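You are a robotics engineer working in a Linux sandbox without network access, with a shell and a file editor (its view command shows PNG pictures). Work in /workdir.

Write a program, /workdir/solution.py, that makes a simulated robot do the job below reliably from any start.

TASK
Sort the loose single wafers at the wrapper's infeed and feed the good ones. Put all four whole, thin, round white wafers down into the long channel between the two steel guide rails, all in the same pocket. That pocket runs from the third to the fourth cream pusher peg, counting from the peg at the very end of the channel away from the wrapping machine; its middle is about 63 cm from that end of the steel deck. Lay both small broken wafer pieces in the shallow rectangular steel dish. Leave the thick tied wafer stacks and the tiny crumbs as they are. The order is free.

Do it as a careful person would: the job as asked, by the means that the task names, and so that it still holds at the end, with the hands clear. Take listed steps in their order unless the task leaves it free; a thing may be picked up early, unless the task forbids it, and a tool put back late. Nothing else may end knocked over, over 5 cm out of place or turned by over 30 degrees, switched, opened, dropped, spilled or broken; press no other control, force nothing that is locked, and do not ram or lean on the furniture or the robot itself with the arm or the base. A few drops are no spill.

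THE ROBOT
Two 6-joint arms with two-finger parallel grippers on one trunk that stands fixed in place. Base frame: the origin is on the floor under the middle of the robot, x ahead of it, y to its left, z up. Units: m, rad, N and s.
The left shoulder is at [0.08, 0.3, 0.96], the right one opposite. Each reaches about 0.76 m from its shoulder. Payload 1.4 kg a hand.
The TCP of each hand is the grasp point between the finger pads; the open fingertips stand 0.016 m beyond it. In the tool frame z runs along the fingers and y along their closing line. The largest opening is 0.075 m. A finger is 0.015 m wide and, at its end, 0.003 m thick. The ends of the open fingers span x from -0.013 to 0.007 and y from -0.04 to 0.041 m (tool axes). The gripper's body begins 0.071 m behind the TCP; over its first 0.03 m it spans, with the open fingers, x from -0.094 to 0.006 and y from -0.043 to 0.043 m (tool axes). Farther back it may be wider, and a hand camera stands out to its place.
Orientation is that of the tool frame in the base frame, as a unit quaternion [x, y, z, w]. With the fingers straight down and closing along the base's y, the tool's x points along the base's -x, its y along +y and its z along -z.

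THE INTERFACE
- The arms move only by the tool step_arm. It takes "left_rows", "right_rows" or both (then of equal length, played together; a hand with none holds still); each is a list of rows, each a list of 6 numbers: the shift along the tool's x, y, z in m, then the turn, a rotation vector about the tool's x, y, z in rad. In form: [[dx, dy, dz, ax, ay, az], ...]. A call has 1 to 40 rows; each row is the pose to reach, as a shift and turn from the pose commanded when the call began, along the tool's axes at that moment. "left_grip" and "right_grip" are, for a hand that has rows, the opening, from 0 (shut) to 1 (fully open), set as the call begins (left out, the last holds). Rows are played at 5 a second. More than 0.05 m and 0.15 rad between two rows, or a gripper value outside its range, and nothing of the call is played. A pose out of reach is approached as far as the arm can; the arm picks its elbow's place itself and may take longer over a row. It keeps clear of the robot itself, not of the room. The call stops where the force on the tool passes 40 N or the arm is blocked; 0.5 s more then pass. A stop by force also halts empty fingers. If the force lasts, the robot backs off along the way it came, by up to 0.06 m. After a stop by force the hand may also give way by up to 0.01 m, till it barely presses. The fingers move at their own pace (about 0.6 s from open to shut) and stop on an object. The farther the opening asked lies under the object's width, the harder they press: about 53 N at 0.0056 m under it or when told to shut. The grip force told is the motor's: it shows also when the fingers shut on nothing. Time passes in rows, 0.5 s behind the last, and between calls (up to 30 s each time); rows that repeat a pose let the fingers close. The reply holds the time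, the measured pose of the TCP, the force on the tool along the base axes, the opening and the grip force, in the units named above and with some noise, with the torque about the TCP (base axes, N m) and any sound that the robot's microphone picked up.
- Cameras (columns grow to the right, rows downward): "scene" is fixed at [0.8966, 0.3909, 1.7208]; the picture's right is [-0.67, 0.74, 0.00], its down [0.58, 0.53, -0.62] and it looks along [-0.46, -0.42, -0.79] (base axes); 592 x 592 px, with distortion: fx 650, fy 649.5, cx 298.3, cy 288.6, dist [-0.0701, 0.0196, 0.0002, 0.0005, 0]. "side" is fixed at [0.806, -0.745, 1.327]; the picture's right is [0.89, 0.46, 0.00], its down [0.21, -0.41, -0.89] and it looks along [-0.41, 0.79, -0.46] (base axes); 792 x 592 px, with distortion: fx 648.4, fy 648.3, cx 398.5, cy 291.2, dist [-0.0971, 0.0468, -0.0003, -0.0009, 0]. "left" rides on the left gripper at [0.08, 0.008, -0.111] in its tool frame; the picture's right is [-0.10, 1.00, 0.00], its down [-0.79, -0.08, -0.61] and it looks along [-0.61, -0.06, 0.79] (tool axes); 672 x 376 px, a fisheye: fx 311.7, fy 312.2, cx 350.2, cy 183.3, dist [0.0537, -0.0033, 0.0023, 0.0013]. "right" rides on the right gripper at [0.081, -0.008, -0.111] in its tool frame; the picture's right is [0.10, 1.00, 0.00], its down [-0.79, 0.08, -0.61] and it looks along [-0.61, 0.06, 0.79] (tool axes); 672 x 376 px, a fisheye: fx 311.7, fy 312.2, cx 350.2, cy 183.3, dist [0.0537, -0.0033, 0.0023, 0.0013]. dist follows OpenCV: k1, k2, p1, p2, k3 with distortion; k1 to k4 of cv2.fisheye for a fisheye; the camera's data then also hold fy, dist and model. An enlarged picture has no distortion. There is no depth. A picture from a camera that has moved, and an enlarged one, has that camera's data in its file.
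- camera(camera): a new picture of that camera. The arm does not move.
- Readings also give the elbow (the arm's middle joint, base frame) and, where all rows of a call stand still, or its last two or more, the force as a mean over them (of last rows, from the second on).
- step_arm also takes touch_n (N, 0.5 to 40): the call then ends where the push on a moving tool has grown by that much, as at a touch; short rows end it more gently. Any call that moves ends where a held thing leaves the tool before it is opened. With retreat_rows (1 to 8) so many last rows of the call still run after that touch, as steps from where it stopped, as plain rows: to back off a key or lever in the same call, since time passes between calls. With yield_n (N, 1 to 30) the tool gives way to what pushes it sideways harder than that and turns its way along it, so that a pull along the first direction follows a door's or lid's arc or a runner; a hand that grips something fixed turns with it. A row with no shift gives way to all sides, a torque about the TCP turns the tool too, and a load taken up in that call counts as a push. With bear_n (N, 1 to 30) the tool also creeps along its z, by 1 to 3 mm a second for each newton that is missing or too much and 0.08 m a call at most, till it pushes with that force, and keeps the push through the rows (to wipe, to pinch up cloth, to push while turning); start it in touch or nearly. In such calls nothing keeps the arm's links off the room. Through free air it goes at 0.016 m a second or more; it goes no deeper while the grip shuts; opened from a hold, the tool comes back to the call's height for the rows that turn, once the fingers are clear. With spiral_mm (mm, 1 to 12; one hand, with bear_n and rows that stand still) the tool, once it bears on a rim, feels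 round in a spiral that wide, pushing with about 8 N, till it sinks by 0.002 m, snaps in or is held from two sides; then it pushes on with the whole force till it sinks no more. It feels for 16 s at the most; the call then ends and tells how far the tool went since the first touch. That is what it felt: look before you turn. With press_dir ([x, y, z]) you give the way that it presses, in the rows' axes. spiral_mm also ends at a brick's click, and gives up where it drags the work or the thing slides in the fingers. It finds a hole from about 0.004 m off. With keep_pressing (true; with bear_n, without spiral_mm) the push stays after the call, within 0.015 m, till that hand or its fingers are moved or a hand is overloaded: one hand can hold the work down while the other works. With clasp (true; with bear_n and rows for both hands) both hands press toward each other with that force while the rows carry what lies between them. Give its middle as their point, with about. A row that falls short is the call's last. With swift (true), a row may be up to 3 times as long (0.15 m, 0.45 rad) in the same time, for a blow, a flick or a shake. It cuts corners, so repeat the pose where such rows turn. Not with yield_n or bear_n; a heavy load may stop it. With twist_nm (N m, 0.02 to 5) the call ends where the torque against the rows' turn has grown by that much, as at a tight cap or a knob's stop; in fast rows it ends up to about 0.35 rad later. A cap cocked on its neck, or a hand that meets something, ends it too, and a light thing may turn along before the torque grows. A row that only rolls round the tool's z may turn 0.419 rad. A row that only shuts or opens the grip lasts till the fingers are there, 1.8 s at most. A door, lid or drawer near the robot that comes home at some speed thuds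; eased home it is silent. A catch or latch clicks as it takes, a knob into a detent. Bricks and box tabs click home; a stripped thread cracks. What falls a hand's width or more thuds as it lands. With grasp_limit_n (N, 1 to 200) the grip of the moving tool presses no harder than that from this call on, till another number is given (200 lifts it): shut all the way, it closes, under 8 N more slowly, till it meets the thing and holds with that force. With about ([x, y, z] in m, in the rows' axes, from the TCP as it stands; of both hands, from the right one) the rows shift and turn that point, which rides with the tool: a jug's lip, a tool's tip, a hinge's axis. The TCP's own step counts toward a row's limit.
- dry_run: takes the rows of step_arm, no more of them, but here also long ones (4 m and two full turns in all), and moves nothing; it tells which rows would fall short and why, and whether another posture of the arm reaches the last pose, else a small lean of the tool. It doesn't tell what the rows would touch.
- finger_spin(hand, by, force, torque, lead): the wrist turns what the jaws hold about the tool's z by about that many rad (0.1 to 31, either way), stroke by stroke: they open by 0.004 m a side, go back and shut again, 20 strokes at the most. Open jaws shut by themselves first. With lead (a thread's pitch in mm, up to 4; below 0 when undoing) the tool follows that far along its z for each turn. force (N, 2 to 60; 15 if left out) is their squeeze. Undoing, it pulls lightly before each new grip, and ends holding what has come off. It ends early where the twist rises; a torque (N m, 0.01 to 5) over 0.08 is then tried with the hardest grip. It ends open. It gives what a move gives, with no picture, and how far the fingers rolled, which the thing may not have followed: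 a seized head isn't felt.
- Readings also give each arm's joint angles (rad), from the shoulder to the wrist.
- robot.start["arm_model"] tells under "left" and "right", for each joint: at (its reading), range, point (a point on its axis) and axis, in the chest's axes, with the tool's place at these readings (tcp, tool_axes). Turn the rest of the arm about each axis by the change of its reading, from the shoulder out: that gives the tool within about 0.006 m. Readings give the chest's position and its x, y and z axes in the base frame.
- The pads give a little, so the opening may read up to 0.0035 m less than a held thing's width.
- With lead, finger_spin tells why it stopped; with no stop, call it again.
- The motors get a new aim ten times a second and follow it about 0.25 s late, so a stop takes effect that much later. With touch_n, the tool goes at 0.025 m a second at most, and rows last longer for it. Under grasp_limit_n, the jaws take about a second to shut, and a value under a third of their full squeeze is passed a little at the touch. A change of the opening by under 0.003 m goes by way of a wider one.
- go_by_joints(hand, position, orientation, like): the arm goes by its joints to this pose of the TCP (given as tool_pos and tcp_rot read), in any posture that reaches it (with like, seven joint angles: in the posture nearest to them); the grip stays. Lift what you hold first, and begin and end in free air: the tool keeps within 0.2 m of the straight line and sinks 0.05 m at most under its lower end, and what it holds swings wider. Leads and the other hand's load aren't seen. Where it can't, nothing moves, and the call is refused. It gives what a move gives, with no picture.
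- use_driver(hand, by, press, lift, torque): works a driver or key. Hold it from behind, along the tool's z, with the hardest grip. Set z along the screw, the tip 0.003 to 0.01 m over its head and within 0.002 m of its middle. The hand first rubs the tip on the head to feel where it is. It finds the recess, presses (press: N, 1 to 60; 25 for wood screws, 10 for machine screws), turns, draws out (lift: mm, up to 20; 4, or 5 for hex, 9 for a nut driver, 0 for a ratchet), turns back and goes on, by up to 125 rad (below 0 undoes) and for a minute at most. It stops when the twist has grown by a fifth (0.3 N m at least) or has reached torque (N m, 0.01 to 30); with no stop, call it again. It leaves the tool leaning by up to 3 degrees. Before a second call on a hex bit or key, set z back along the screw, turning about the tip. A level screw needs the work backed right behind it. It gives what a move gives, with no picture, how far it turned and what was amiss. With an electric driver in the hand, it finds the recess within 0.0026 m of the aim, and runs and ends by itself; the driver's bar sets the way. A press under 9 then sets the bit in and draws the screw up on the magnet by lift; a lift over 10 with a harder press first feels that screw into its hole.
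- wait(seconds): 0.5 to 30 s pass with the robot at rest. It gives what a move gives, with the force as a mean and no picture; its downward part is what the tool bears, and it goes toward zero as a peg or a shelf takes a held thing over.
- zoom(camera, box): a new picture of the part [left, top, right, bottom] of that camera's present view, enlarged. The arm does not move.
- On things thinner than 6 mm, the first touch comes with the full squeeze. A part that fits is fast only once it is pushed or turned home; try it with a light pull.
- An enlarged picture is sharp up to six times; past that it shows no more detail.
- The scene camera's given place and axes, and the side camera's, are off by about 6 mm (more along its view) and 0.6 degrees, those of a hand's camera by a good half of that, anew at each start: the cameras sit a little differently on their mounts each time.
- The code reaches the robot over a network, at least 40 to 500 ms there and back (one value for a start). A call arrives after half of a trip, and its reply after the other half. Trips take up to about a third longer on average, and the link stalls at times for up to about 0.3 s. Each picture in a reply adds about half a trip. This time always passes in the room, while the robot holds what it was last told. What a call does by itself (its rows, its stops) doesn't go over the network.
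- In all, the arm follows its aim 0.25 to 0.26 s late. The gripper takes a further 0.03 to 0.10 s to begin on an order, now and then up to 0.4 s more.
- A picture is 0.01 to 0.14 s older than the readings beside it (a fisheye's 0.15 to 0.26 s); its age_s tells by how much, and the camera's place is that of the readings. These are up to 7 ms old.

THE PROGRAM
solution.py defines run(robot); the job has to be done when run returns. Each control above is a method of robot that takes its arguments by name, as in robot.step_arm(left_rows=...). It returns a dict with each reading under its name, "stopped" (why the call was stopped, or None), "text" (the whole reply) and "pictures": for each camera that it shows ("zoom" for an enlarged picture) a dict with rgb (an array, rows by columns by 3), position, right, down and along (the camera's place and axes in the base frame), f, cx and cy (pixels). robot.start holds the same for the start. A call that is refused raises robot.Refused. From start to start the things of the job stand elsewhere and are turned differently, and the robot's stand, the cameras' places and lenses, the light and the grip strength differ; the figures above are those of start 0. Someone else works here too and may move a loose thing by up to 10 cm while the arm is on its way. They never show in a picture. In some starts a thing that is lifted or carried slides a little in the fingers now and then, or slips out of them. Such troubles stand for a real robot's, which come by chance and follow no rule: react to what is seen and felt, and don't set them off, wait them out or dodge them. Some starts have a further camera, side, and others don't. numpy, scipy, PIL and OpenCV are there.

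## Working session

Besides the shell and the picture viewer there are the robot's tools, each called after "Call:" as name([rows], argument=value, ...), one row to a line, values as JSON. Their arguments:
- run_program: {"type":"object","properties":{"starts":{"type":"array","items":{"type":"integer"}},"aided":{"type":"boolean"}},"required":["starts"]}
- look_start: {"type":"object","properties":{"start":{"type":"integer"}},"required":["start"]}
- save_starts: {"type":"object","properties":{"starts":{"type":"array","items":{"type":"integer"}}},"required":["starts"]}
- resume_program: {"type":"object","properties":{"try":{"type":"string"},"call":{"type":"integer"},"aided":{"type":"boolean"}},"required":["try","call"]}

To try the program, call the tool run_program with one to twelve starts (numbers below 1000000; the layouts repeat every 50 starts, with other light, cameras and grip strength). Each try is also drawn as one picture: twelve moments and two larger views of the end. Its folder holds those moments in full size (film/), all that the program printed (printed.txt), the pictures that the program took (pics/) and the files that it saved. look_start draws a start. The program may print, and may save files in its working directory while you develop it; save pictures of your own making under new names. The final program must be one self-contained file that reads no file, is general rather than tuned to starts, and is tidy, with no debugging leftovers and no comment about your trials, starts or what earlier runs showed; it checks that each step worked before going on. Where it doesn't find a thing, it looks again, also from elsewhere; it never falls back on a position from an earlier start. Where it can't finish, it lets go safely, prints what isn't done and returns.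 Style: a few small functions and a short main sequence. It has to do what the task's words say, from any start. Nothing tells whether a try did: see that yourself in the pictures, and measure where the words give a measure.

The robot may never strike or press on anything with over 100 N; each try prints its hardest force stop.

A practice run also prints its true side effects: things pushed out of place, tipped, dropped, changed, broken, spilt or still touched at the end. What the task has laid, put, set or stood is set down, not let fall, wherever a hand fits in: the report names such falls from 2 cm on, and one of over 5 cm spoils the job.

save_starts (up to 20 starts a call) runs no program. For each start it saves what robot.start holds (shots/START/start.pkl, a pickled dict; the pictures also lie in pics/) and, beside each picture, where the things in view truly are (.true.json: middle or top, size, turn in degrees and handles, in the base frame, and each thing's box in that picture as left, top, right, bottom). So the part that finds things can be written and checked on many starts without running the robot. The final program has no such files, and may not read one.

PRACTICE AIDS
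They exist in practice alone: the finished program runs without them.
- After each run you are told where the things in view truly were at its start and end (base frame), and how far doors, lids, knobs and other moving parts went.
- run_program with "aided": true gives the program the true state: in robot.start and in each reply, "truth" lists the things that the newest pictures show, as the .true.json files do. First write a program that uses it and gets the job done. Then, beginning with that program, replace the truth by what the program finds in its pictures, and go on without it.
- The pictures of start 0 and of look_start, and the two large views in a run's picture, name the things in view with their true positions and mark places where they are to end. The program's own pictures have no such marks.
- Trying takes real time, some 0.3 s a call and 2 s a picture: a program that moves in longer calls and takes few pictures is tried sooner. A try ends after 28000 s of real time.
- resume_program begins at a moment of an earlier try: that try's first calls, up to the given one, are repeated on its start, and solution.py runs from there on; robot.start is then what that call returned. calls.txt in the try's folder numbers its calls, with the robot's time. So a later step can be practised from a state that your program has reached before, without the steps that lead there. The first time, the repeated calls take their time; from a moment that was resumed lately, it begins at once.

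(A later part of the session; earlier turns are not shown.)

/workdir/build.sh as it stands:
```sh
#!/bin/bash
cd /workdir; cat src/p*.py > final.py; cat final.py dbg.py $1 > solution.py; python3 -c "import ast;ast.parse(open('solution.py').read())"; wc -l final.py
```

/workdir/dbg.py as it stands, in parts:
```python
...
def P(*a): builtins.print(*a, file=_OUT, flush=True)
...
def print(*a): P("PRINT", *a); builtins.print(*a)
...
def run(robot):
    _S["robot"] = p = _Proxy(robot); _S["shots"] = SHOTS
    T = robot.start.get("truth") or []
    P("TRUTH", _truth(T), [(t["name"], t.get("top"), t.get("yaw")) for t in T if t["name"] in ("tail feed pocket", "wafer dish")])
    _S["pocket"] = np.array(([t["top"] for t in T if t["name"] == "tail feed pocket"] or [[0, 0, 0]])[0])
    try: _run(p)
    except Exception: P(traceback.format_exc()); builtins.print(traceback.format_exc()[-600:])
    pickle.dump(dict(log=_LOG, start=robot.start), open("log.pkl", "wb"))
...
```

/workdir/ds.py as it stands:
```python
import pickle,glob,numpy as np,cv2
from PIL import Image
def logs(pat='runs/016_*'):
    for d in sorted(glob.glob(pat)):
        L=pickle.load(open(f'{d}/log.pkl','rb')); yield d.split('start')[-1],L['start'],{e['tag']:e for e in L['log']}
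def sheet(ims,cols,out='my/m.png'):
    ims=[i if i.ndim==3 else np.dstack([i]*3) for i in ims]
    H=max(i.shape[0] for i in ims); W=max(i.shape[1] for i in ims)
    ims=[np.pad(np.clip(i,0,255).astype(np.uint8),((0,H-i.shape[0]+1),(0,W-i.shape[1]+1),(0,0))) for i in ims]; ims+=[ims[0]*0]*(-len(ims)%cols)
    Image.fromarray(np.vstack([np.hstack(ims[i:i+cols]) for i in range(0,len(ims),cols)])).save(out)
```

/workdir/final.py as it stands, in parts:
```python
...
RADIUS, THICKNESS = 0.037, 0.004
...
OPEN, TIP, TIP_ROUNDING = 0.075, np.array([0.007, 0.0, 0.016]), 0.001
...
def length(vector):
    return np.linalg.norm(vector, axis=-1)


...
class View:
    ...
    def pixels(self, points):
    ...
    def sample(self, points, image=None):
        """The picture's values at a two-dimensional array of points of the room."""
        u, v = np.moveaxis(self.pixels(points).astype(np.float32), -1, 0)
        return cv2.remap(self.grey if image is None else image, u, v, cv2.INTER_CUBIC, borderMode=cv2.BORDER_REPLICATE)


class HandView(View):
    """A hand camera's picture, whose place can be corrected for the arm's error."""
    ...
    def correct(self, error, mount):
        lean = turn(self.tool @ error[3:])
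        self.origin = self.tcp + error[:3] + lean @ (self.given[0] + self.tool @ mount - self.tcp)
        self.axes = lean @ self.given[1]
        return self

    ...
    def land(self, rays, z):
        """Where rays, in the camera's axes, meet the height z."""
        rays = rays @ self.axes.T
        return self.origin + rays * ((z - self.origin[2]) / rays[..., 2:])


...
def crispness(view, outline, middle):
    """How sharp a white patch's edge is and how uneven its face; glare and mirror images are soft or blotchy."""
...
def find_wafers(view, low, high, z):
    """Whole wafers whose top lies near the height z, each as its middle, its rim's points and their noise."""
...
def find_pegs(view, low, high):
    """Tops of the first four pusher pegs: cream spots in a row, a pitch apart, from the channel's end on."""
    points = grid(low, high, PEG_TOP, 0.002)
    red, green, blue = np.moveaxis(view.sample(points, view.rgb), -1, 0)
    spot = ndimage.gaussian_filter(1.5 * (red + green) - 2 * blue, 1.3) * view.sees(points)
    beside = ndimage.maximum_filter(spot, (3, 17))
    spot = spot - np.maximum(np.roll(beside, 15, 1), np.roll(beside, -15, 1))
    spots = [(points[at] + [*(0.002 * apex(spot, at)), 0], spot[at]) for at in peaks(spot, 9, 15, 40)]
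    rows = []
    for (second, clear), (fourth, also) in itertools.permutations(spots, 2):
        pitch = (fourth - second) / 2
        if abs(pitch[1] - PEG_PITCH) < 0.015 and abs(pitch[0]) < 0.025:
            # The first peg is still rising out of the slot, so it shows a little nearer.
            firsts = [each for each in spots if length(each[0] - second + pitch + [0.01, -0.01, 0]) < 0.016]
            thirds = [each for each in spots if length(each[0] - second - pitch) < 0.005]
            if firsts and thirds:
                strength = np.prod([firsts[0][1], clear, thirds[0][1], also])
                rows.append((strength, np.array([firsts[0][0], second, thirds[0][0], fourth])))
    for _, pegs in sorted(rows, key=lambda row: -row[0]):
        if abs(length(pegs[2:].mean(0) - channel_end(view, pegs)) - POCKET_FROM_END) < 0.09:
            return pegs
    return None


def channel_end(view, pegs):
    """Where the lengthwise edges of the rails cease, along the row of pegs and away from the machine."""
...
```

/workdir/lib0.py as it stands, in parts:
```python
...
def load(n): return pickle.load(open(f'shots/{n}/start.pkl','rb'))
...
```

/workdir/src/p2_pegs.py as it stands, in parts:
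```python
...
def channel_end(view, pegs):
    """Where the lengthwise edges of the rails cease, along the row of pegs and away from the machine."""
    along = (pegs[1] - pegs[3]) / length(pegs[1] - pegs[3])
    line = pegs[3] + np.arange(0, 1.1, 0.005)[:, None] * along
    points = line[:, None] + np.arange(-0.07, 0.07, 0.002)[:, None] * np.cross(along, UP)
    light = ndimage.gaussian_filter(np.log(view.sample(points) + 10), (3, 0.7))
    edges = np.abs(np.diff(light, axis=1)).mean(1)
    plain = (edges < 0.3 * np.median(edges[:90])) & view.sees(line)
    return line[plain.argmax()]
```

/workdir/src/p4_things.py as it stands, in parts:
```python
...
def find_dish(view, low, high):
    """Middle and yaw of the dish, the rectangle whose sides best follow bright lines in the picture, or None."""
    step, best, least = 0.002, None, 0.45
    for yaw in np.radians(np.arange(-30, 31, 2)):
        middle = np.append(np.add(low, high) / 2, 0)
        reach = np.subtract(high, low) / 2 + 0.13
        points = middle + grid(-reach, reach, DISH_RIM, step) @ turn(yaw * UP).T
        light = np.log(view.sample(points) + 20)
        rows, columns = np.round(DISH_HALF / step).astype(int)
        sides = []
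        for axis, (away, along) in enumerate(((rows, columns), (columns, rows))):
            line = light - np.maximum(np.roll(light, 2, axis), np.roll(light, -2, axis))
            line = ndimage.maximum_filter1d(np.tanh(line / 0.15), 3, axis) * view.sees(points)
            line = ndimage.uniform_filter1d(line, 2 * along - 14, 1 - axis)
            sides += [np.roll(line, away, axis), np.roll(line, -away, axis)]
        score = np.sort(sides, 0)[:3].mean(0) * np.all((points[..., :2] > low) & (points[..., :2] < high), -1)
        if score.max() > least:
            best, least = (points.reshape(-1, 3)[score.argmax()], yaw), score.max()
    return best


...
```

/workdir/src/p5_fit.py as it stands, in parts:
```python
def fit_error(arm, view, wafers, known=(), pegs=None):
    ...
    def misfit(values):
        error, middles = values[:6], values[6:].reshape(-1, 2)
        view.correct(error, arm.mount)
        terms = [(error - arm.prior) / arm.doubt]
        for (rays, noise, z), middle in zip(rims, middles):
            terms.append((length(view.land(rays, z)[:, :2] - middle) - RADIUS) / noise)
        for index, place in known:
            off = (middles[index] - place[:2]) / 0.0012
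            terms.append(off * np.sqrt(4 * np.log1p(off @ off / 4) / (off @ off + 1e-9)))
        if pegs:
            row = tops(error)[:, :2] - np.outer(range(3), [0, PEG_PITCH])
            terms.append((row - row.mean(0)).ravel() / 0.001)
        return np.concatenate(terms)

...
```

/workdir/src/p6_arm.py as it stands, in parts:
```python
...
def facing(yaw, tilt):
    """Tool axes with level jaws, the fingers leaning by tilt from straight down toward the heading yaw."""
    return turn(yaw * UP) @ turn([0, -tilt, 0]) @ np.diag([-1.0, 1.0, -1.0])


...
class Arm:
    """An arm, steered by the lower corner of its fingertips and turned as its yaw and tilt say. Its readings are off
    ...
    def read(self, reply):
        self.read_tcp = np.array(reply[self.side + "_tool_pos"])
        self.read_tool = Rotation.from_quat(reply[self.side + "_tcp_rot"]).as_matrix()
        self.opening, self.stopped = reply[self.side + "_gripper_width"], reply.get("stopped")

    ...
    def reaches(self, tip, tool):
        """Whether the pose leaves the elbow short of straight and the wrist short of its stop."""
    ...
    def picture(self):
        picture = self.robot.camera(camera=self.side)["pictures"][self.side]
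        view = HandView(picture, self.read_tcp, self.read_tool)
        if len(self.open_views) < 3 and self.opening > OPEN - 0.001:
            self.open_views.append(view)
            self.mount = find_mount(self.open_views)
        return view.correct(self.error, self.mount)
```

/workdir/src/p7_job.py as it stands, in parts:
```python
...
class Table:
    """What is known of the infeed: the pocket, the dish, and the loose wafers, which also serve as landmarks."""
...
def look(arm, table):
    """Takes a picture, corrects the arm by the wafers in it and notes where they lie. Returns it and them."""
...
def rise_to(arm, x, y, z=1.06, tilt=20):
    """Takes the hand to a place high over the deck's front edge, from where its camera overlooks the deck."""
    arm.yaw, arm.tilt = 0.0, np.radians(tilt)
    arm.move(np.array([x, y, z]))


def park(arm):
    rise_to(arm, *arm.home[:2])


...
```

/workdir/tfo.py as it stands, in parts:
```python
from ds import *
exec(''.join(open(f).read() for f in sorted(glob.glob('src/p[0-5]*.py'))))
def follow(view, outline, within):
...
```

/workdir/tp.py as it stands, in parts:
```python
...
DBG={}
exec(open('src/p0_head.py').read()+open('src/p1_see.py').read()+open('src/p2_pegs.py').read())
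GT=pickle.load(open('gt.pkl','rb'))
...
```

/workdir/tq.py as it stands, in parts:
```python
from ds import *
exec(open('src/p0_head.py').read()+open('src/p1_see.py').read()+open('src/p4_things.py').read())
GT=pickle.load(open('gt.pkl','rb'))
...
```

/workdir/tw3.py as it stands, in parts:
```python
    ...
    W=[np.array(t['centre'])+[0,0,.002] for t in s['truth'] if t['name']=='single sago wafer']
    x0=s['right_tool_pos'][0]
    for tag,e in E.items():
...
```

```bash
cd /workdir && cat > tl.py <<'EOF'
# tl.py run_dir tag... : wafers found in a logged picture with the error it was taken with
from ds import *
import sys
exec(''.join(open(f).read() for f in sorted(glob.glob('src/p[0-5]*.py'))))
L=pickle.load(open(f'runs/{sys.argv[1]}/log.pkl','rb')); E={e['tag']:e for e in L['log']}; ims=[]
x0=L['start']['right_tool_pos'][0]
for tag in sys.argv[2:]:
    e=E[tag]; v=HandView(e['pic'],e['p'],e['R']).correct(e['error'],e['mount']); im=e['pic']['rgb'].copy()
    for m,rim,noise in find_wafers(v,(x0+.03,-.6),(x0+.27,.65),.884):
        print(tag,m.round(4),len(rim),np.round(crispness(v,rim,m),3),(np.percentile(noise,[10,90])*1e3).round(1),(np.percentile(length(rim-m),[5,50,95])*1e3).round(1))
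        for u in v.pixels(rim): cv2.circle(im,tuple(int(round(x)) for x in u),1,(255,0,0),-1)
    im=im[::-1,::-1].copy(); cv2.putText(im,tag,(3,14),0,.6,(255,255,0),1); ims.append(im)
sheet(ims,2)
EOF
python3 tl.py 031_start12 274 419 5 9
```

```text
274 [ 0.5156 -0.2041  0.884 ] 40 [0.354 0.012] [0.6 0.7] [28.6 31.6 33.9]
419 [ 0.5682 -0.0456  0.884 ] 36 [0.506 0.018] [0.7 1. ] [36.7 41.6 44.5]Traceback (most recent call last):
  File "/workdir/tl.py", line 8, in <module>
    e=E[tag]; v=HandView(e['pic'],e['p'],e['R']).correct(e['error'],e['mount']); im=e['pic']['rgb'].copy()
      ~^^^^^
KeyError: '5'
```

View /workdir/my/m.png

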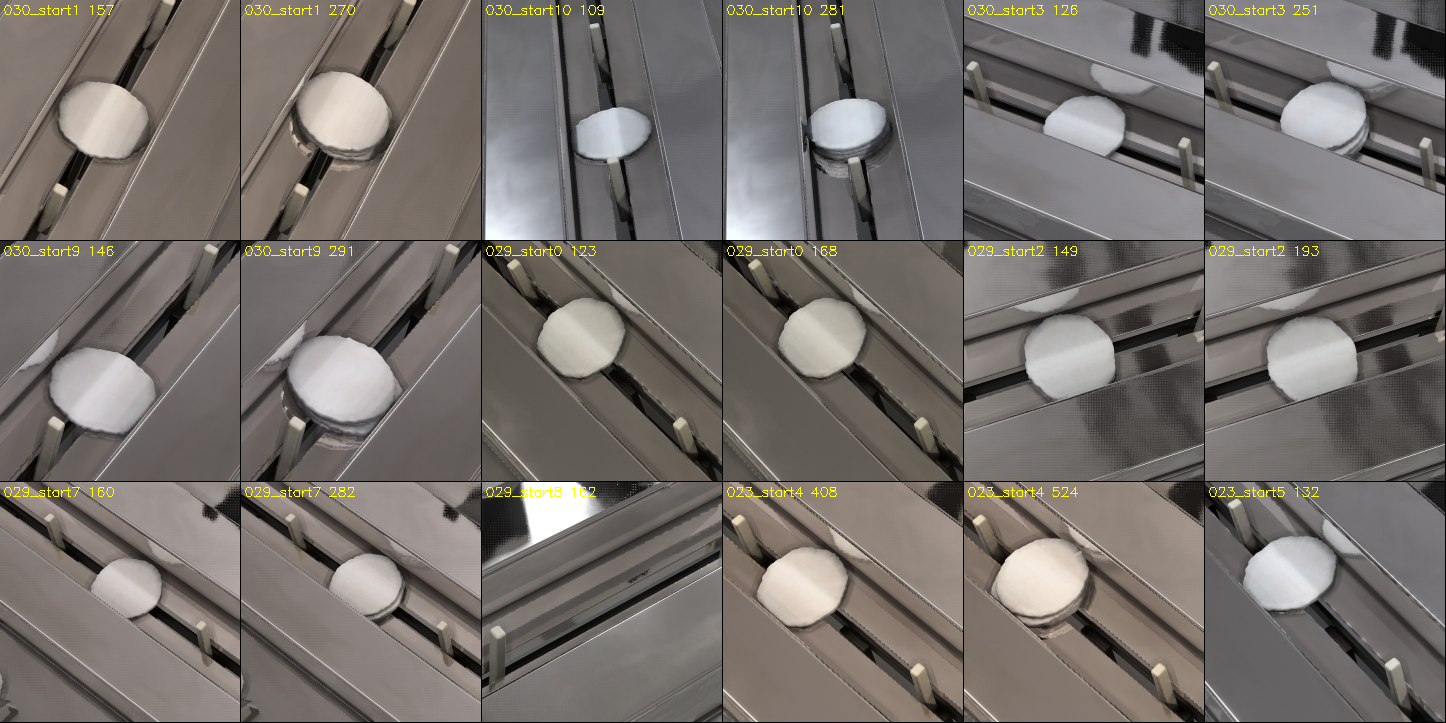

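```bash
cd /workdir && python3 -c "
import pickle
print([(e['tag'],e['where']) for e in pickle.load(open('runs/031_start12/log.pkl','rb'))['log']][:12])"; python3 tl.py 031_start12 274 419 6 10
```

```text
[('4', 'look<look'), ('6', 'find_pocket<find_pocket'), ('8', 'look<look'), ('10', 'find_pocket<find_pocket'), ('12', 'look<look'), ('14', 'find_pocket<find_pocket'), ('16', 'look<look'), ('18', 'find_pocket<find_pocket'), ('21', 'look<look'), ('24', 'find_pocket<find_pocket'), ('28', 'look<look'), ('30', 'look<look')]
274 [ 0.5156 -0.2041  0.884 ] 40 [0.354 0.012] [0.6 0.7] [28.6 31.6 33.9]
419 [ 0.5682 -0.0456  0.884 ] 36 [0.506 0.018] [0.7 1. ] [36.7 41.6 44.5]
```

View /workdir/my/m.png

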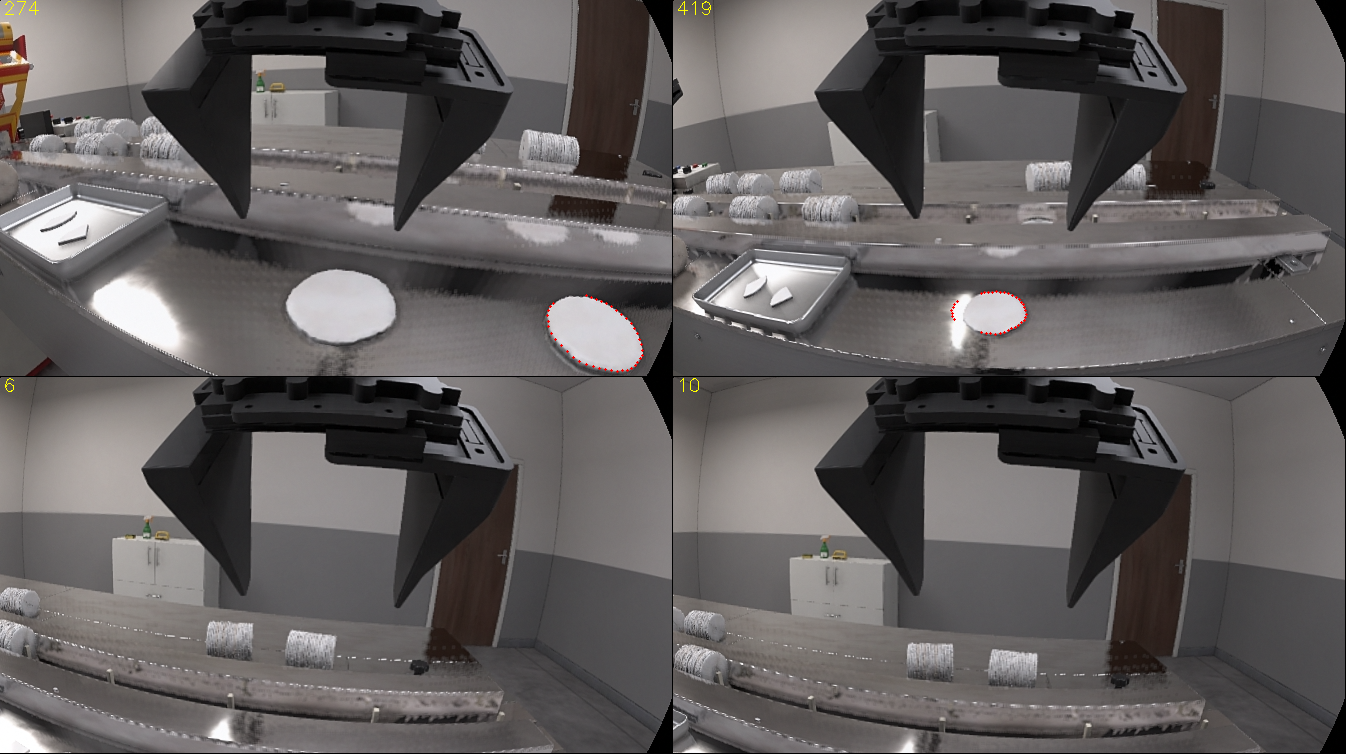

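```bash
cd /workdir && python3 - <<'EOF'
from ds import *
exec(''.join(open(f).read() for f in sorted(glob.glob('src/p[0-5]*.py'))))
L=pickle.load(open(f'runs/031_start12/log.pkl','rb')); E={e['tag']:e for e in L['log']}
for t in ['198','274','286','290','295','297','302','341','419']:
    e=E[t]; p=e['pic']; print(t,((p['position']-e['p'])@e['R']).round(4),(np.array(p['along'])@e['R']).round(3),p['age_s'],e['p'].round(4),np.degrees(np.arccos(-e['R'][2,2])).round(1))
EOF
sed -n '271,276p' runs/031_start12/calls.txt | cut -c1-250; grep -E '^(19[5-9]|20[0-2]) ' runs/031_start12/out.txt | cut -c1-170
```

```text
198 [ 0.08   -0.0083 -0.1107] [-0.609  0.06   0.791] 0.179 [ 0.5136 -0.1189  0.9444] 19.5
274 [ 0.0811 -0.0083 -0.1083] [-0.602  0.059  0.796] 0.198 [ 0.5127 -0.038   0.926 ] 19.0
286 [ 0.0803 -0.0084 -0.1105] [-0.609  0.06   0.791] 0.177 [ 0.5198 -0.2186  0.8949] 13.7
290 [ 0.08   -0.008  -0.1106] [-0.609  0.059  0.791] 0.176 [ 0.5123 -0.3237  0.8943] 14.6
295 [ 0.08   -0.0084 -0.1107] [-0.608  0.059  0.792] 0.168 [ 0.42   -0.063   1.0249] 21.2
297 [ 0.0804 -0.0084 -0.1109] [-0.609  0.06   0.791] 0.191 [ 0.4209 -0.3132  1.0235] 9.6
302 [ 0.08   -0.0083 -0.1108] [-0.608  0.06   0.792] 0.183 [ 0.5248 -0.1926  0.9293] 18.5
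341 [ 0.0804 -0.0078 -0.1098] [-0.609  0.058  0.791] 0.176 [ 0.5131 -0.0131  0.9314] 23.0
419 [ 0.0804 -0.0084 -0.1102] [-0.606  0.06   0.793] 0.173 [ 0.4183 -0.0524  1.0739] 26.7
271 403.4 s step_arm
272 403.5 s zoom
273 406.0 s step_arm
274 406.1 s camera
275 409.1 s step_arm
276 410.9 s step_arm
195 r move<feel_channel by[-9 3 21] [598.4 -87.8 940.5] y12 t56 r-0.1 w0.0 F[2 1 -1]   
196 r grip<feel_channel by[0 0 0] [598.5 -88.1 940.6] y12 t56 r-0.2 w75.1 F[0 0 0]   
197 r move<hover by[-75 -31 -9] [514.3 -118.8 938.3] y11 t26 r0.0 w75.1 F[-4 -1 -1]   
198 LOOK r hover<pick_wafer err[-11.2 3.5 7.9] [-2.3 -6.2 -0.3] mount[6.9 -0.6 -4.5] seen [543.6 -315.3] [553.3 -204.7] [546.5 -24.9] [549.8 -114.9] (2.7s)
199 r move<pick by[20 -5 -40] [527.1 -118.6 888.6] y10 t40 r0.7 w75.1 F[5 2 1] s[27.9 6.6 -6.6] t0  
200 r move<pick by[0 0 7] [526.6 -120.0 894.1] y10 t41 r-0.2 w75.1 F[4 1 0] s[28.4 8.0 -12.1] t0  
201 r feel<pick by[0 0 0] [528.7 -118.8 881.1] y10 t42 r0.1 w75.1 F[1 0 2] s[26.3 6.8 0.9] t0  
202 r feel<pick by[0 0 0] [529.8 -118.8 873.6] y10 t43 r-0.0 w75.1 F[0 0 6] s[25.2 6.8 8.4] t0  
```

```bash
cd /workdir && cat > tpg.py <<'EOF'
# tpg.py NNN : peg finder on the logged far pictures
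from ds import *
import sys
src=''.join(open(f).read() for f in sorted(glob.glob('src/p[0-5]*.py')))
src=src.replace("    rows = []\n    for (second","    rows = []; global SP; SP=spots\n    for (second").replace("        if abs(length(pegs[2:]","        print('    row',(pegs[:,:2]*1e3).round().tolist(),'end',length(pegs[2:].mean(0) - channel_end(view, pegs)).round(3)) if V else 0\n        if abs(length(pegs[2:]")
exec(src); V=len(sys.argv)>2
for d in sorted(glob.glob(f'runs/{sys.argv[1]}*')):
    L=pickle.load(open(d+'/log.pkl','rb')); T=[t['top'] for t in L['start'].get('truth',[]) if t['name']=='tail feed pocket']
    if not T: continue
    T=np.array(T[0]); o=[]
    for e in L['log']:
        if e['where'].startswith('find_pocket'):
            v=HandView(e['pic'],e['p'],e['R']).correct(e['error'],e['mount']); row=T[0]-.195
            p=find_pegs(v,(row+.08,-.9),(row+.32,.3)); tilt=np.degrees(np.arccos(-e['R'][2,2]))
            o.append('t%.0f mv%.1f '%(tilt,1e3*length((e['pic']['position']-e['p'])@e['R']-[.0803,-.0083,-.1107]))+('-' if p is None else str(((p[2:].mean(0)-T)[:2]*1e3).round())+' p%.0f'%(500*length(p[3]-p[1]))))
            if V: print(e['tag'],' '.join('(%d %d:%d)'%(*(1e3*(s[0]-T))[:2],s[1]) for s in SP[:14]))
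    print(d[5:],' | '.join(o))
EOF
python3 tpg.py 031; python3 tpg.py 029;  python3 tpg.py 031_start12 v
```

```text
031_start11 t38 mv0.5 - | t40 mv0.5 [10. -5.] p216
031_start12 t34 mv1.5 - | t37 mv0.3 - | t39 mv1.5 - | t38 mv0.3 - | t37 mv0.5 [14. 28.] p225
031_start13 t28 mv0.9 [-7. 10.] p216
031_start14 t30 mv1.0 [ 1. -2.] p214
031_start15 t37 mv0.8 [ 9. -5.] p216
031_start16 t31 mv0.7 [ 32. -11.] p219
031_start17 t34 mv0.4 [ 24. -22.] p217
031_start18 t35 mv1.2 [27. -0.] p223
031_start19 t29 mv1.0 - | t28 mv1.4 - | t28 mv1.1 [ 7. 12.] p219
031_start24 t36 mv0.7 - | t36 mv1.0 - | t37 mv0.9 - | t35 mv0.7 - | t36 mv0.8 [ 17. -32.] p210
029_start0 t36 mv1.0 [ 9. -6.] p217
029_start1 t32 mv0.6 [ 7. -2.] p218
029_start10 t36 mv1.1 [33.  3.] p224
029_start2 t33 mv0.6 [ 5. -3.] p218
029_start3 t29 mv0.2 [14.  1.] p219
029_start7 t30 mv0.5 [-8.  5.] p215
029_start8 t32 mv0.5 [ 21. -14.] p217
029_start9 t36 mv4.6 [-3. -5.] p213
6 (-106 -119:107) (-55 -481:67) (-48 -110:58) (-46 -302:57) (-50 86:48) (-73 63:41) (-16 371:38) (1 344:37) (-33 371:32) (-67 -297:30) (-70 -119:27) (-54 350:26) (93 237:23) (4 371:22)
10 (-115 -88:97) (-58 -476:63) (-55 -300:57) (-69 69:56) (-61 -115:38) (88 -420:29) (-75 -292:27) (-32 -286:20) (-89 51:19) (-18 -55:18) (-31 335:17) (97 -491:15)
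14 (-96 -469:65) (108 -591:41) (125 -599:41) (-115 29:41) (-91 54:39) (-90 -126:38) (-69 311:34) (-89 -303:34) (-109 -136:26) (-66 -299:16)
    row [[725.0, -564.0], [732.0, -379.0], [727.0, -178.0], [722.0, 26.0]] end 0.503
18 (-107 -33:97) (-24 -490:79) (-17 -305:59) (-23 -104:58) (-108 134:54) (-27 98:49) (125 143:34) (-16 366:31) (26 364:29) (-40 -294:23) (120 291:22) (119 371:22) (-35 353:20) (6 -284:20)
    row [[740.0, -581.0], [757.0, -380.0], [761.0, -160.0], [766.0, 69.0]] end 0.58
24 (-83 -209:96) (7 -306:85) (-10 -508:65) (16 142:64) (11 -86:62) (-73 191:55) (-14 103:30) (3 343:29) (-50 -546:29) (17 371:27) (-99 -140:22) (2 119:16)
031_start12 t34 mv1.5 - | t37 mv0.3 - | t39 mv1.5 - | t38 mv0.3 - | t37 mv0.5 [14. 28.] p225<string>:213: RuntimeWarning: invalid value encountered in log
<string>:213: RuntimeWarning: invalid value encountered in log
```

```bash
cd /workdir
python3 - <<'EOF'
p='src/p6_arm.py'; s=open(p).read()
s=s.replace('''        picture = self.robot.camera(camera=self.side)["pictures"][self.side]
''','''        for _ in range(4):   # a picture is older than the readings, so the arm has to be at rest
            before = self.tip
            self.read(self.robot.wait(seconds=0.5))
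            if length(self.tip - before) < 0.001:
                break
        picture = self.robot.camera(camera=self.side)["pictures"][self.side]
''')
open(p,'w').write(s)
p='src/p5_fit.py'; s=open(p).read()
s=s.replace('''            terms.append((length(view.land(rays, z)[:, :2] - middle) - RADIUS) / noise)
        for index, place in known:
            off = (middles[index] - place[:2]) / 0.0012
            terms.append(off * np.sqrt(4 * np.log1p(off @ off / 4) / (off @ off + 1e-9)))
''','''            terms.append(lenient((length(view.land(rays, z)[:, :2] - middle) - RADIUS) / noise, 0.5))
        for index, place in known:
            terms.append(lenient((middles[index] - place[:2]) / 0.0012, 1.4))
''')
s='''def lenient(misfit, usual):
    """Shrinks a group of misfits that is far over the usual size, so that one bad sighting pulls little."""
    size = np.mean((misfit / usual) ** 2) + 1e-9
    return misfit * np.sqrt(np.log1p(size) / size)


'''+s
open(p,'w').write(s)
p='src/p2_pegs.py'; s=open(p).read()
s=s.replace("np.log(view.sample(points) + 10)","np.log(view.sample(points).clip(0) + 10)")
open(p,'w').write(s)
p='src/p4_things.py'; s=open(p).read()
s=s.replace("np.log(view.sample(points) + 20)","np.log(view.sample(points).clip(0) + 20)")
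open(p,'w').write(s)
EOF
cat > e13.py <<'EOF'
def _run(robot):
    right, left = Arm(robot, "right"), Arm(robot, "left")
    for arm in (right, left): park(arm)
    arm = right; table = Table(arm.home[0]); x0 = arm.home[0]
    rise_to(arm, x0 + 0.02, -0.2); look(arm, table); _LOG[-1]["tag"] = "near"
    for tag, (dx, y, z, t) in dict(A=(0.02, -0.25, 1.12, 20), B=(0.05, -0.25, 1.1, 20), C=(0.0, -0.25, 1.17, 20), D=(0.08, -0.25, 1.08, 20)).items():
        rise_to(arm, x0 + dx, y, z, t); arm.picture(); _LOG[-1]["tag"] = tag
    rise_to(arm, x0 + 0.02, -0.2); look(arm, table); _LOG[-1]["tag"] = "near2"
    pk = _S["pocket"]
    for tag, (dx, z, t) in dict(P=(-0.06, 1.0, 40), Q=(-0.1, 1.03, 40), R=(-0.13, 1.0, 35)).items():
        rise_to(arm, pk[0] + dx, pk[1], z, t); arm.picture(); _LOG[-1]["tag"] = tag
    if pk[0] > .7 and abs(pk[1] + .073) < .01:
        arm.error = np.zeros(6)
        for t in (50, 56, 62, 68):
            for z in (0.905, 0.92):
                tool = facing(0, np.radians(t)); xs = 0.715 + 0.002 * np.arange(30)
                spin = arm.read_tool.T @ Rotation.from_matrix(tool @ arm.read_tool.T).as_rotvec()
                rows = [list(arm.read_tool.T @ (np.array([x, -0.1, z]) - tool @ TIP - arm.read_tcp)) + list(spin) for x in xs]
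                P("DRY", t, z, "model", max([x for x in xs if arm.reaches(np.array([x, -0.1, z]), tool)] or [0]), robot.dry_run(right_rows=[[float(v) for v in r] for r in rows])["text"][:420])
    park(arm)
EOF
./build.sh e13.py
```

```text
829 final.py
```

Call:
run_program(starts=[12,24,19,11,17,10], aided=true)

```text
start 12: the program ran to its end; ended at 43 s after 43 calls; force stops 0; side effects: none; picture: runs/032_start12/film.png
truly, at the start (base frame, m): broken wafer middle [0.553, 0.062, 0.882], turned 90.0 degrees; wafer dish top [0.555, 0.298, 0.883], turned 90.0 degrees; broken wafer middle [0.558, 0.149, 0.882], turned -178.0 degrees; single sago wafer middle [0.555, -0.022, 0.882], turned 90.0 degrees; tail feed pocket top [0.75, -0.073, 0.88], turned 90.0 degrees; single sago wafer middle [0.555, -0.112, 0.882], turned 90.0 degrees; single sago wafer middle [0.555, -0.202, 0.882], turned 90.0 degrees; single sago wafer middle [0.541, -0.312, 0.882], turned -132.0 degrees; steel wafer dish middle [0.555, 0.298, 0.892], turned 90.0 degrees; medium tied wafer stack middle [0.55, 0.6, 0.917], turned 90.0 degrees; fanned tied wafer stack middle [0.75, 0.304, 0.916], turned 90.0 degrees; chain pusher middle [0.75, 0.25, 0.882], slid to -0.0 (shut -0.104, open 0.004); chain carrier middle [0.746, -0.277, 0.794], slid to 0.0 (shut -0.363, open 1.749); chain pusher middle [0.75, -0.395, 0.882], slid to -0.0 (shut -0.104, open 0.004); chain carrier middle [0.746, -0.395, 0.794], slid to 0.0 (shut -0.244, open 1.868); chain pusher middle [0.75, -0.18, 0.882], slid to -0.0 (shut -0.104, open 0.004)
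truly, at the end (base frame, m): broken wafer middle [0.553, 0.062, 0.882], turned 90.0 degrees; wafer dish top [0.555, 0.298, 0.883], turned 90.0 degrees; broken wafer middle [0.558, 0.149, 0.882], turned -178.0 degrees; single sago wafer middle [0.555, -0.022, 0.882], turned 90.0 degrees; tail feed pocket top [0.75, -0.073, 0.88], turned 90.0 degrees; single sago wafer middle [0.555, -0.112, 0.882], turned 90.0 degrees; single sago wafer middle [0.555, -0.202, 0.882], turned 90.0 degrees; single sago wafer middle [0.541, -0.312, 0.882], turned -132.0 degrees; steel wafer dish middle [0.555, 0.298, 0.892], turned 90.0 degrees; medium tied wafer stack middle [0.55, 0.6, 0.917], turned 90.0 degrees; fanned tied wafer stack middle [0.75, 0.304, 0.916], turned 90.0 degrees; chain pusher middle [0.75, 0.25, 0.882], slid to -0.0 (shut -0.104, open 0.004); chain pusher middle [0.75, -0.395, 0.882], slid to -0.0 (shut -0.104, open 0.004); chain pusher middle [0.75, -0.18, 0.882], slid to -0.0 (shut -0.104, open 0.004); chain pusher middle [0.75, 0.465, 0.882], slid to -0.0 (shut -0.104, open 0.004); long tied wafer stack middle [0.75, 0.517, 0.916], turned 90.0 degrees
truly, parts that move: chain pusher slides from -104 (shut) to 4 (open) mm: -0 at the start, -0 to -0 on the way, -0 at the end; chain carrier slides from -363 (shut) to 1749 (open) mm: 0 at the start, 0 to 0 on the way, 0 at the end; chain carrier slides from -244 (shut) to 1868 (open) mm: 0 at the start, 0 to 0 on the way, 0 at the end; sliding guide rail slides from 0 (shut) to 30 (open) mm: 0 at the start, 0 to 0 on the way, 0 at the end

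start 24: the program ran to its end; ended at 49 s after 32 calls; force stops 0; side effects: none; picture: runs/032_start24/film.png
truly, at the start (base frame, m): broken wafer middle [0.43, 0.083, 0.882], turned 17.0 degrees; wafer dish top [0.435, 0.367, 0.883], turned 85.0 degrees; broken wafer middle [0.423, 0.177, 0.882], turned 169.0 degrees; single sago wafer middle [0.441, 0.01, 0.882], turned 90.0 degrees; tail feed pocket top [0.65, -0.023, 0.88], turned 90.0 degrees; single sago wafer middle [0.441, -0.08, 0.882], turned 90.0 degrees; single sago wafer middle [0.441, -0.17, 0.882], turned 90.0 degrees; single sago wafer middle [0.442, -0.276, 0.882], turned 88.0 degrees; steel wafer dish middle [0.435, 0.367, 0.892], turned 85.0 degrees; chain pusher middle [0.65, 0.3, 0.882], slid to -0.0 (shut -0.104, open 0.004); chain pusher middle [0.65, -0.345, 0.882], slid to -0.0 (shut -0.104, open 0.004); fanned tied wafer stack middle [0.65, 0.354, 0.916], turned 90.0 degrees; chain carrier middle [0.646, -0.227, 0.794], slid to 0.0 (shut -0.363, open 1.749); chain carrier middle [0.646, 0.203, 0.794], slid to 0.0 (shut -0.793, open 1.32); chain carrier middle [0.646, 0.418, 0.794], slid to 0.0 (shut -1.008, open 1.104); chain carrier middle [0.646, -0.442, 0.794], slid to 0.0 (shut -0.148, open 1.965)
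truly, at the end (base frame, m): broken wafer middle [0.43, 0.083, 0.882], turned 17.0 degrees; wafer dish top [0.435, 0.367, 0.883], turned 85.0 degrees; broken wafer middle [0.423, 0.177, 0.882], turned 169.0 degrees; single sago wafer middle [0.441, 0.01, 0.882], turned 90.0 degrees; tail feed pocket top [0.65, -0.023, 0.88], turned 90.0 degrees; single sago wafer middle [0.441, -0.08, 0.882], turned 90.0 degrees; single sago wafer middle [0.441, -0.17, 0.882], turned 90.0 degrees; single sago wafer middle [0.442, -0.276, 0.882], turned 88.0 degrees; steel wafer dish middle [0.435, 0.367, 0.892], turned 85.0 degrees; fanned tied wafer stack middle [0.65, 0.354, 0.916], turned 90.0 degrees; chain pusher middle [0.65, 0.3, 0.882], slid to -0.0 (shut -0.104, open 0.004); chain pusher middle [0.65, -0.345, 0.882], slid to -0.0 (shut -0.104, open 0.004); medium tied wafer stack middle [0.45, 0.65, 0.917], turned 90.0 degrees; chain pusher middle [0.65, -0.13, 0.882], slid to -0.0 (shut -0.104, open 0.004)
truly, parts that move: chain pusher slides from -104 (shut) to 4 (open) mm: -0 at the start, -0 to -0 on the way, -0 at the end; chain carrier slides from -363 (shut) to 1749 (open) mm: 0 at the start, 0 to 0 on the way, 0 at the end; chain carrier slides from -793 (shut) to 1320 (open) mm: 0 at the start, 0 to 0 on the way, 0 at the end; chain carrier slides from -1008 (shut) to 1104 (open) mm: 0 at the start, 0 to 0 on the way, 0 at the end; chain carrier slides from -148 (shut) to 1965 (open) mm: 0 at the start, 0 to 0 on the way, 0 at the end; chain carrier slides from -460 (shut) to 1653 (open) mm: 0 at the start, 0 to 0 on the way, 0 at the end; chain carrier slides from -578 (shut) to 1534 (open) mm: 0 at the start, 0 to 0 on the way, 0 at the end; chain carrier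 slides from -675 (shut) to 1438 (open) mm: 0 at the start, 0 to 0 on the way, 0 at the end

start 19: the program ran to its end; ended at 37 s after 32 calls; force stops 0; side effects: none; picture: runs/032_start19/film.png
truly, at the start (base frame, m): broken wafer middle [0.458, 0.048, 0.882], turned -103.0 degrees; wafer dish top [0.441, 0.304, 0.883], turned -87.0 degrees; broken wafer middle [0.453, 0.131, 0.882], turned 161.0 degrees; single sago wafer middle [0.455, -0.057, 0.882], turned 90.0 degrees; tail feed pocket top [0.65, -0.073, 0.88], turned 90.0 degrees; single sago wafer middle [0.455, -0.147, 0.882], turned 90.0 degrees; single sago wafer middle [0.455, -0.237, 0.882], turned 90.0 degrees; single sago wafer middle [0.455, -0.327, 0.882], turned 90.0 degrees; steel wafer dish middle [0.441, 0.304, 0.892], turned -87.0 degrees; medium tied wafer stack middle [0.45, 0.6, 0.917], turned 90.0 degrees; fanned tied wafer stack middle [0.65, 0.304, 0.916], turned 90.0 degrees; chain pusher middle [0.65, 0.25, 0.882], slid to -0.0 (shut -0.104, open 0.004); chain carrier middle [0.646, -0.277, 0.794], slid to 0.0 (shut -0.363, open 1.749); chain pusher middle [0.65, -0.395, 0.882], slid to -0.0 (shut -0.104, open 0.004); chain pusher middle [0.65, -0.18, 0.882], slid to -0.0 (shut -0.104, open 0.004); chain carrier middle [0.646, -0.395, 0.794], slid to 0.0 (shut -0.244, open 1.868)
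truly, at the end (base frame, m): broken wafer middle [0.458, 0.048, 0.882], turned -103.0 degrees; wafer dish top [0.441, 0.304, 0.883], turned -87.0 degrees; broken wafer middle [0.453, 0.131, 0.882], turned 161.0 degrees; single sago wafer middle [0.455, -0.057, 0.882], turned 90.0 degrees; tail feed pocket top [0.65, -0.073, 0.88], turned 90.0 degrees; single sago wafer middle [0.455, -0.147, 0.882], turned 90.0 degrees; single sago wafer middle [0.455, -0.237, 0.882], turned 90.0 degrees; single sago wafer middle [0.455, -0.327, 0.882], turned 90.0 degrees; steel wafer dish middle [0.441, 0.304, 0.892], turned -87.0 degrees; medium tied wafer stack middle [0.45, 0.6, 0.917], turned 90.0 degrees; fanned tied wafer stack middle [0.65, 0.304, 0.916], turned 90.0 degrees; chain pusher middle [0.65, 0.25, 0.882], slid to -0.0 (shut -0.104, open 0.004); chain pusher middle [0.65, -0.395, 0.882], slid to -0.0 (shut -0.104, open 0.004); chain pusher middle [0.65, -0.18, 0.882], slid to -0.0 (shut -0.104, open 0.004); chain pusher middle [0.65, 0.465, 0.882], slid to -0.0 (shut -0.104, open 0.004); long tied wafer stack middle [0.65, 0.517, 0.916], turned 90.0 degrees
truly, parts that move: chain pusher slides from -104 (shut) to 4 (open) mm: -0 at the start, -0 to -0 on the way, -0 at the end; chain carrier slides from -363 (shut) to 1749 (open) mm: 0 at the start, 0 to 0 on the way, 0 at the end; chain carrier slides from -244 (shut) to 1868 (open) mm: 0 at the start, 0 to 0 on the way, 0 at the end; chain carrier slides from -793 (shut) to 1320 (open) mm: 0 at the start, 0 to 0 on the way, 0 at the end; sliding guide rail slides from 0 (shut) to 30 (open) mm: 0 at the start, 0 to 0 on the way, 0 at the end; chain carrier slides from -460 (shut) to 1653 (open) mm: 0 at the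 start, 0 to 0 on the way, 0 at the end; chain carrier slides from -578 (shut) to 1534 (open) mm: 0 at the start, 0 to 0 on the way, 0 at the end; chain carrier slides from -675 (shut) to 1438 (open) mm: 0 at the start, 0 to 0 on the way, 0 at the end

start 11: the program ran to its end; ended at 43 s after 33 calls; force stops 0; side effects: none; picture: runs/032_start11/film.png
truly, at the start (base frame, m): broken wafer middle [0.54, 0.158, 0.882], turned 26.0 degrees; wafer dish top [0.555, 0.394, 0.883], turned 90.0 degrees; broken wafer middle [0.549, 0.238, 0.882], turned -10.0 degrees; single sago wafer middle [0.555, 0.074, 0.882], turned 90.0 degrees; tail feed pocket top [0.75, 0.027, 0.88], turned 90.0 degrees; single sago wafer middle [0.555, -0.016, 0.882], turned 90.0 degrees; single sago wafer middle [0.555, -0.106, 0.882], turned 90.0 degrees; single sago wafer middle [0.533, -0.229, 0.882], turned 146.0 degrees; steel wafer dish middle [0.555, 0.394, 0.892], turned 90.0 degrees; chain pusher middle [0.75, -0.295, 0.882], slid to -0.0 (shut -0.104, open 0.004); chain pusher middle [0.75, 0.35, 0.882], slid to -0.0 (shut -0.104, open 0.004); fanned tied wafer stack middle [0.75, 0.404, 0.916], turned 90.0 degrees; chain pusher middle [0.75, 0.135, 0.882], slid to -0.0 (shut -0.104, open 0.004); chain pusher middle [0.75, -0.509, 0.873], slid to -0.0 (shut -0.095, open 0.013); chain pusher middle [0.75, -0.08, 0.882], slid to -0.0 (shut -0.104, open 0.004); medium tied wafer stack middle [0.55, 0.7, 0.917], turned 90.0 degrees
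truly, at the end (base frame, m): broken wafer middle [0.54, 0.158, 0.882], turned 26.0 degrees; wafer dish top [0.555, 0.394, 0.883], turned 90.0 degrees; broken wafer middle [0.549, 0.238, 0.882], turned -10.0 degrees; single sago wafer middle [0.555, 0.074, 0.882], turned 90.0 degrees; tail feed pocket top [0.75, 0.027, 0.88], turned 90.0 degrees; single sago wafer middle [0.555, -0.016, 0.882], turned 90.0 degrees; single sago wafer middle [0.555, -0.106, 0.882], turned 90.0 degrees; single sago wafer middle [0.533, -0.229, 0.882], turned 146.0 degrees; steel wafer dish middle [0.555, 0.394, 0.892], turned 90.0 degrees; chain pusher middle [0.75, -0.295, 0.882], slid to -0.0 (shut -0.104, open 0.004); fanned tied wafer stack middle [0.75, 0.404, 0.916], turned 90.0 degrees; chain pusher middle [0.75, 0.35, 0.882], slid to -0.0 (shut -0.104, open 0.004); chain pusher middle [0.75, 0.135, 0.882], slid to -0.0 (shut -0.104, open 0.004)
truly, parts that move: chain pusher slides from -104 (shut) to 4 (open) mm: -0 at the start, -0 to -0 on the way, -0 at the end; chain pusher slides from -95 (shut) to 13 (open) mm: -0 at the start, -0 to -0 on the way, -0 at the end; sliding guide rail slides from 0 (shut) to 30 (open) mm: 0 at the start, 0 to 0 on the way, 0 at the end

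start 17: the program ran to its end; ended at 36 s after 30 calls; force stops 0; side effects: none; picture: runs/032_start17/film.png
truly, at the start (base frame, m): broken wafer middle [0.438, 0.025, 0.882], turned 80.0 degrees; wafer dish top [0.45, 0.284, 0.883], turned 83.0 degrees; broken wafer middle [0.462, 0.107, 0.882], turned 138.0 degrees; single sago wafer middle [0.455, -0.058, 0.882], turned 90.0 degrees; tail feed pocket top [0.65, -0.073, 0.88], turned 90.0 degrees; single sago wafer middle [0.455, -0.148, 0.882], turned 90.0 degrees; single sago wafer middle [0.455, -0.238, 0.882], turned 90.0 degrees; single sago wafer middle [0.455, -0.328, 0.882], turned 90.0 degrees; steel wafer dish middle [0.45, 0.284, 0.892], turned 83.0 degrees; medium tied wafer stack middle [0.45, 0.6, 0.917], turned 90.0 degrees; fanned tied wafer stack middle [0.65, 0.304, 0.916], turned 90.0 degrees; chain pusher middle [0.65, 0.25, 0.882], slid to -0.0 (shut -0.104, open 0.004); chain pusher middle [0.65, -0.395, 0.882], slid to -0.0 (shut -0.104, open 0.004); chain pusher middle [0.65, -0.18, 0.882], slid to -0.0 (shut -0.104, open 0.004); long tied wafer stack middle [0.65, 0.517, 0.916], turned 90.0 degrees; sliding guide rail middle [0.723, 0.287, 0.903], slid to 0.0 (shut 0.0, open 0.03)
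truly, at the end (base frame, m): broken wafer middle [0.438, 0.025, 0.882], turned 80.0 degrees; wafer dish top [0.45, 0.284, 0.883], turned 83.0 degrees; broken wafer middle [0.462, 0.107, 0.882], turned 138.0 degrees; single sago wafer middle [0.455, -0.058, 0.882], turned 90.0 degrees; tail feed pocket top [0.65, -0.073, 0.88], turned 90.0 degrees; single sago wafer middle [0.455, -0.148, 0.882], turned 90.0 degrees; single sago wafer middle [0.455, -0.238, 0.882], turned 90.0 degrees; single sago wafer middle [0.455, -0.328, 0.882], turned 90.0 degrees; steel wafer dish middle [0.45, 0.284, 0.892], turned 83.0 degrees; medium tied wafer stack middle [0.45, 0.6, 0.917], turned 90.0 degrees; fanned tied wafer stack middle [0.65, 0.304, 0.916], turned 90.0 degrees; chain pusher middle [0.65, -0.395, 0.882], slid to -0.0 (shut -0.104, open 0.004); chain pusher middle [0.65, 0.25, 0.882], slid to -0.0 (shut -0.104, open 0.004); chain pusher middle [0.65, -0.18, 0.882], slid to -0.0 (shut -0.104, open 0.004); chain pusher middle [0.65, 0.465, 0.882], slid to -0.0 (shut -0.104, open 0.004); long tied wafer stack middle [0.65, 0.517, 0.916], turned 90.0 degrees
truly, parts that move: chain pusher slides from -104 (shut) to 4 (open) mm: -0 at the start, -0 to -0 on the way, -0 at the end; sliding guide rail slides from 0 (shut) to 30 (open) mm: 0 at the start, 0 to 0 on the way, 0 at the end

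start 10: the program ran to its end; ended at 42 s after 32 calls; force stops 0; side effects: none; picture: runs/032_start10/film.png
truly, at the start (base frame, m): broken wafer middle [0.548, 0.138, 0.882], turned 155.0 degrees; wafer dish top [0.545, 0.375, 0.883], turned 98.0 degrees; broken wafer middle [0.553, 0.215, 0.882], turned 0.0 degrees; single sago wafer middle [0.538, 0.06, 0.882], turned 90.0 degrees; tail feed pocket top [0.75, 0.027, 0.88], turned 90.0 degrees; single sago wafer middle [0.538, -0.03, 0.882], turned 90.0 degrees; single sago wafer middle [0.538, -0.12, 0.882], turned 90.0 degrees; single sago wafer middle [0.563, -0.23, 0.882], turned -67.0 degrees; steel wafer dish middle [0.545, 0.375, 0.892], turned 98.0 degrees; chain pusher middle [0.75, -0.295, 0.882], slid to -0.0 (shut -0.104, open 0.004); chain pusher middle [0.75, 0.35, 0.882], slid to -0.0 (shut -0.104, open 0.004); chain carrier middle [0.746, -0.295, 0.794], slid to 0.0 (shut -0.244, open 1.868); chain carrier middle [0.745, 0.253, 0.794], slid to 0.0 (shut -0.793, open 1.32); chain carrier middle [0.745, 0.35, 0.794], slid to 0.0 (shut -0.89, open 1.223); fanned tied wafer stack middle [0.75, 0.404, 0.916], turned 90.0 degrees; chain pusher middle [0.75, 0.253, 0.782], slid to -0.0 (shut -0.004, open 0.104)
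truly, at the end (base frame, m): broken wafer middle [0.548, 0.138, 0.882], turned 155.0 degrees; wafer dish top [0.545, 0.375, 0.883], turned 98.0 degrees; broken wafer middle [0.553, 0.215, 0.882], turned 0.0 degrees; single sago wafer middle [0.538, 0.06, 0.882], turned 90.0 degrees; tail feed pocket top [0.75, 0.027, 0.88], turned 90.0 degrees; single sago wafer middle [0.538, -0.03, 0.882], turned 90.0 degrees; single sago wafer middle [0.538, -0.12, 0.882], turned 90.0 degrees; single sago wafer middle [0.563, -0.23, 0.882], turned -67.0 degrees; steel wafer dish middle [0.545, 0.375, 0.892], turned 98.0 degrees; chain pusher middle [0.75, -0.295, 0.882], slid to -0.0 (shut -0.104, open 0.004); fanned tied wafer stack middle [0.75, 0.404, 0.916], turned 90.0 degrees; chain pusher middle [0.75, 0.35, 0.882], slid to -0.0 (shut -0.104, open 0.004); chain pusher middle [0.75, 0.135, 0.882], slid to -0.0 (shut -0.104, open 0.004); chain carrier middle [0.746, -0.295, 0.794], slid to 0.0 (shut -0.244, open 1.868)
truly, parts that move: chain pusher slides from -104 (shut) to 4 (open) mm: -0 at the start, -0 to -0 on the way, -0 at the end; chain carrier slides from -244 (shut) to 1868 (open) mm: 0 at the start, 0 to 0 on the way, 0 at the end; chain carrier slides from -793 (shut) to 1320 (open) mm: 0 at the start, 0 to 0 on the way, 0 at the end; chain carrier slides from -890 (shut) to 1223 (open) mm: 0 at the start, 0 to 0 on the way, 0 at the end; chain pusher slides from -4 (shut) to 104 (open) mm: -0 at the start, -0 to -0 on the way, -0 at the end; chain carrier slides from -675 (shut) to 1438 (open) mm: 0 at the start, 0 to 0 on the way, 0 at the end; chain carrier slides from -363 (shut) to 1749 (open) mm: 0 at the start, 0 to 0 on the way, 0 at the end; chain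 carrier slides from -578 (shut) to 1534 (open) mm: 0 at the start, 0 to 0 on the way, 0 at the end
```

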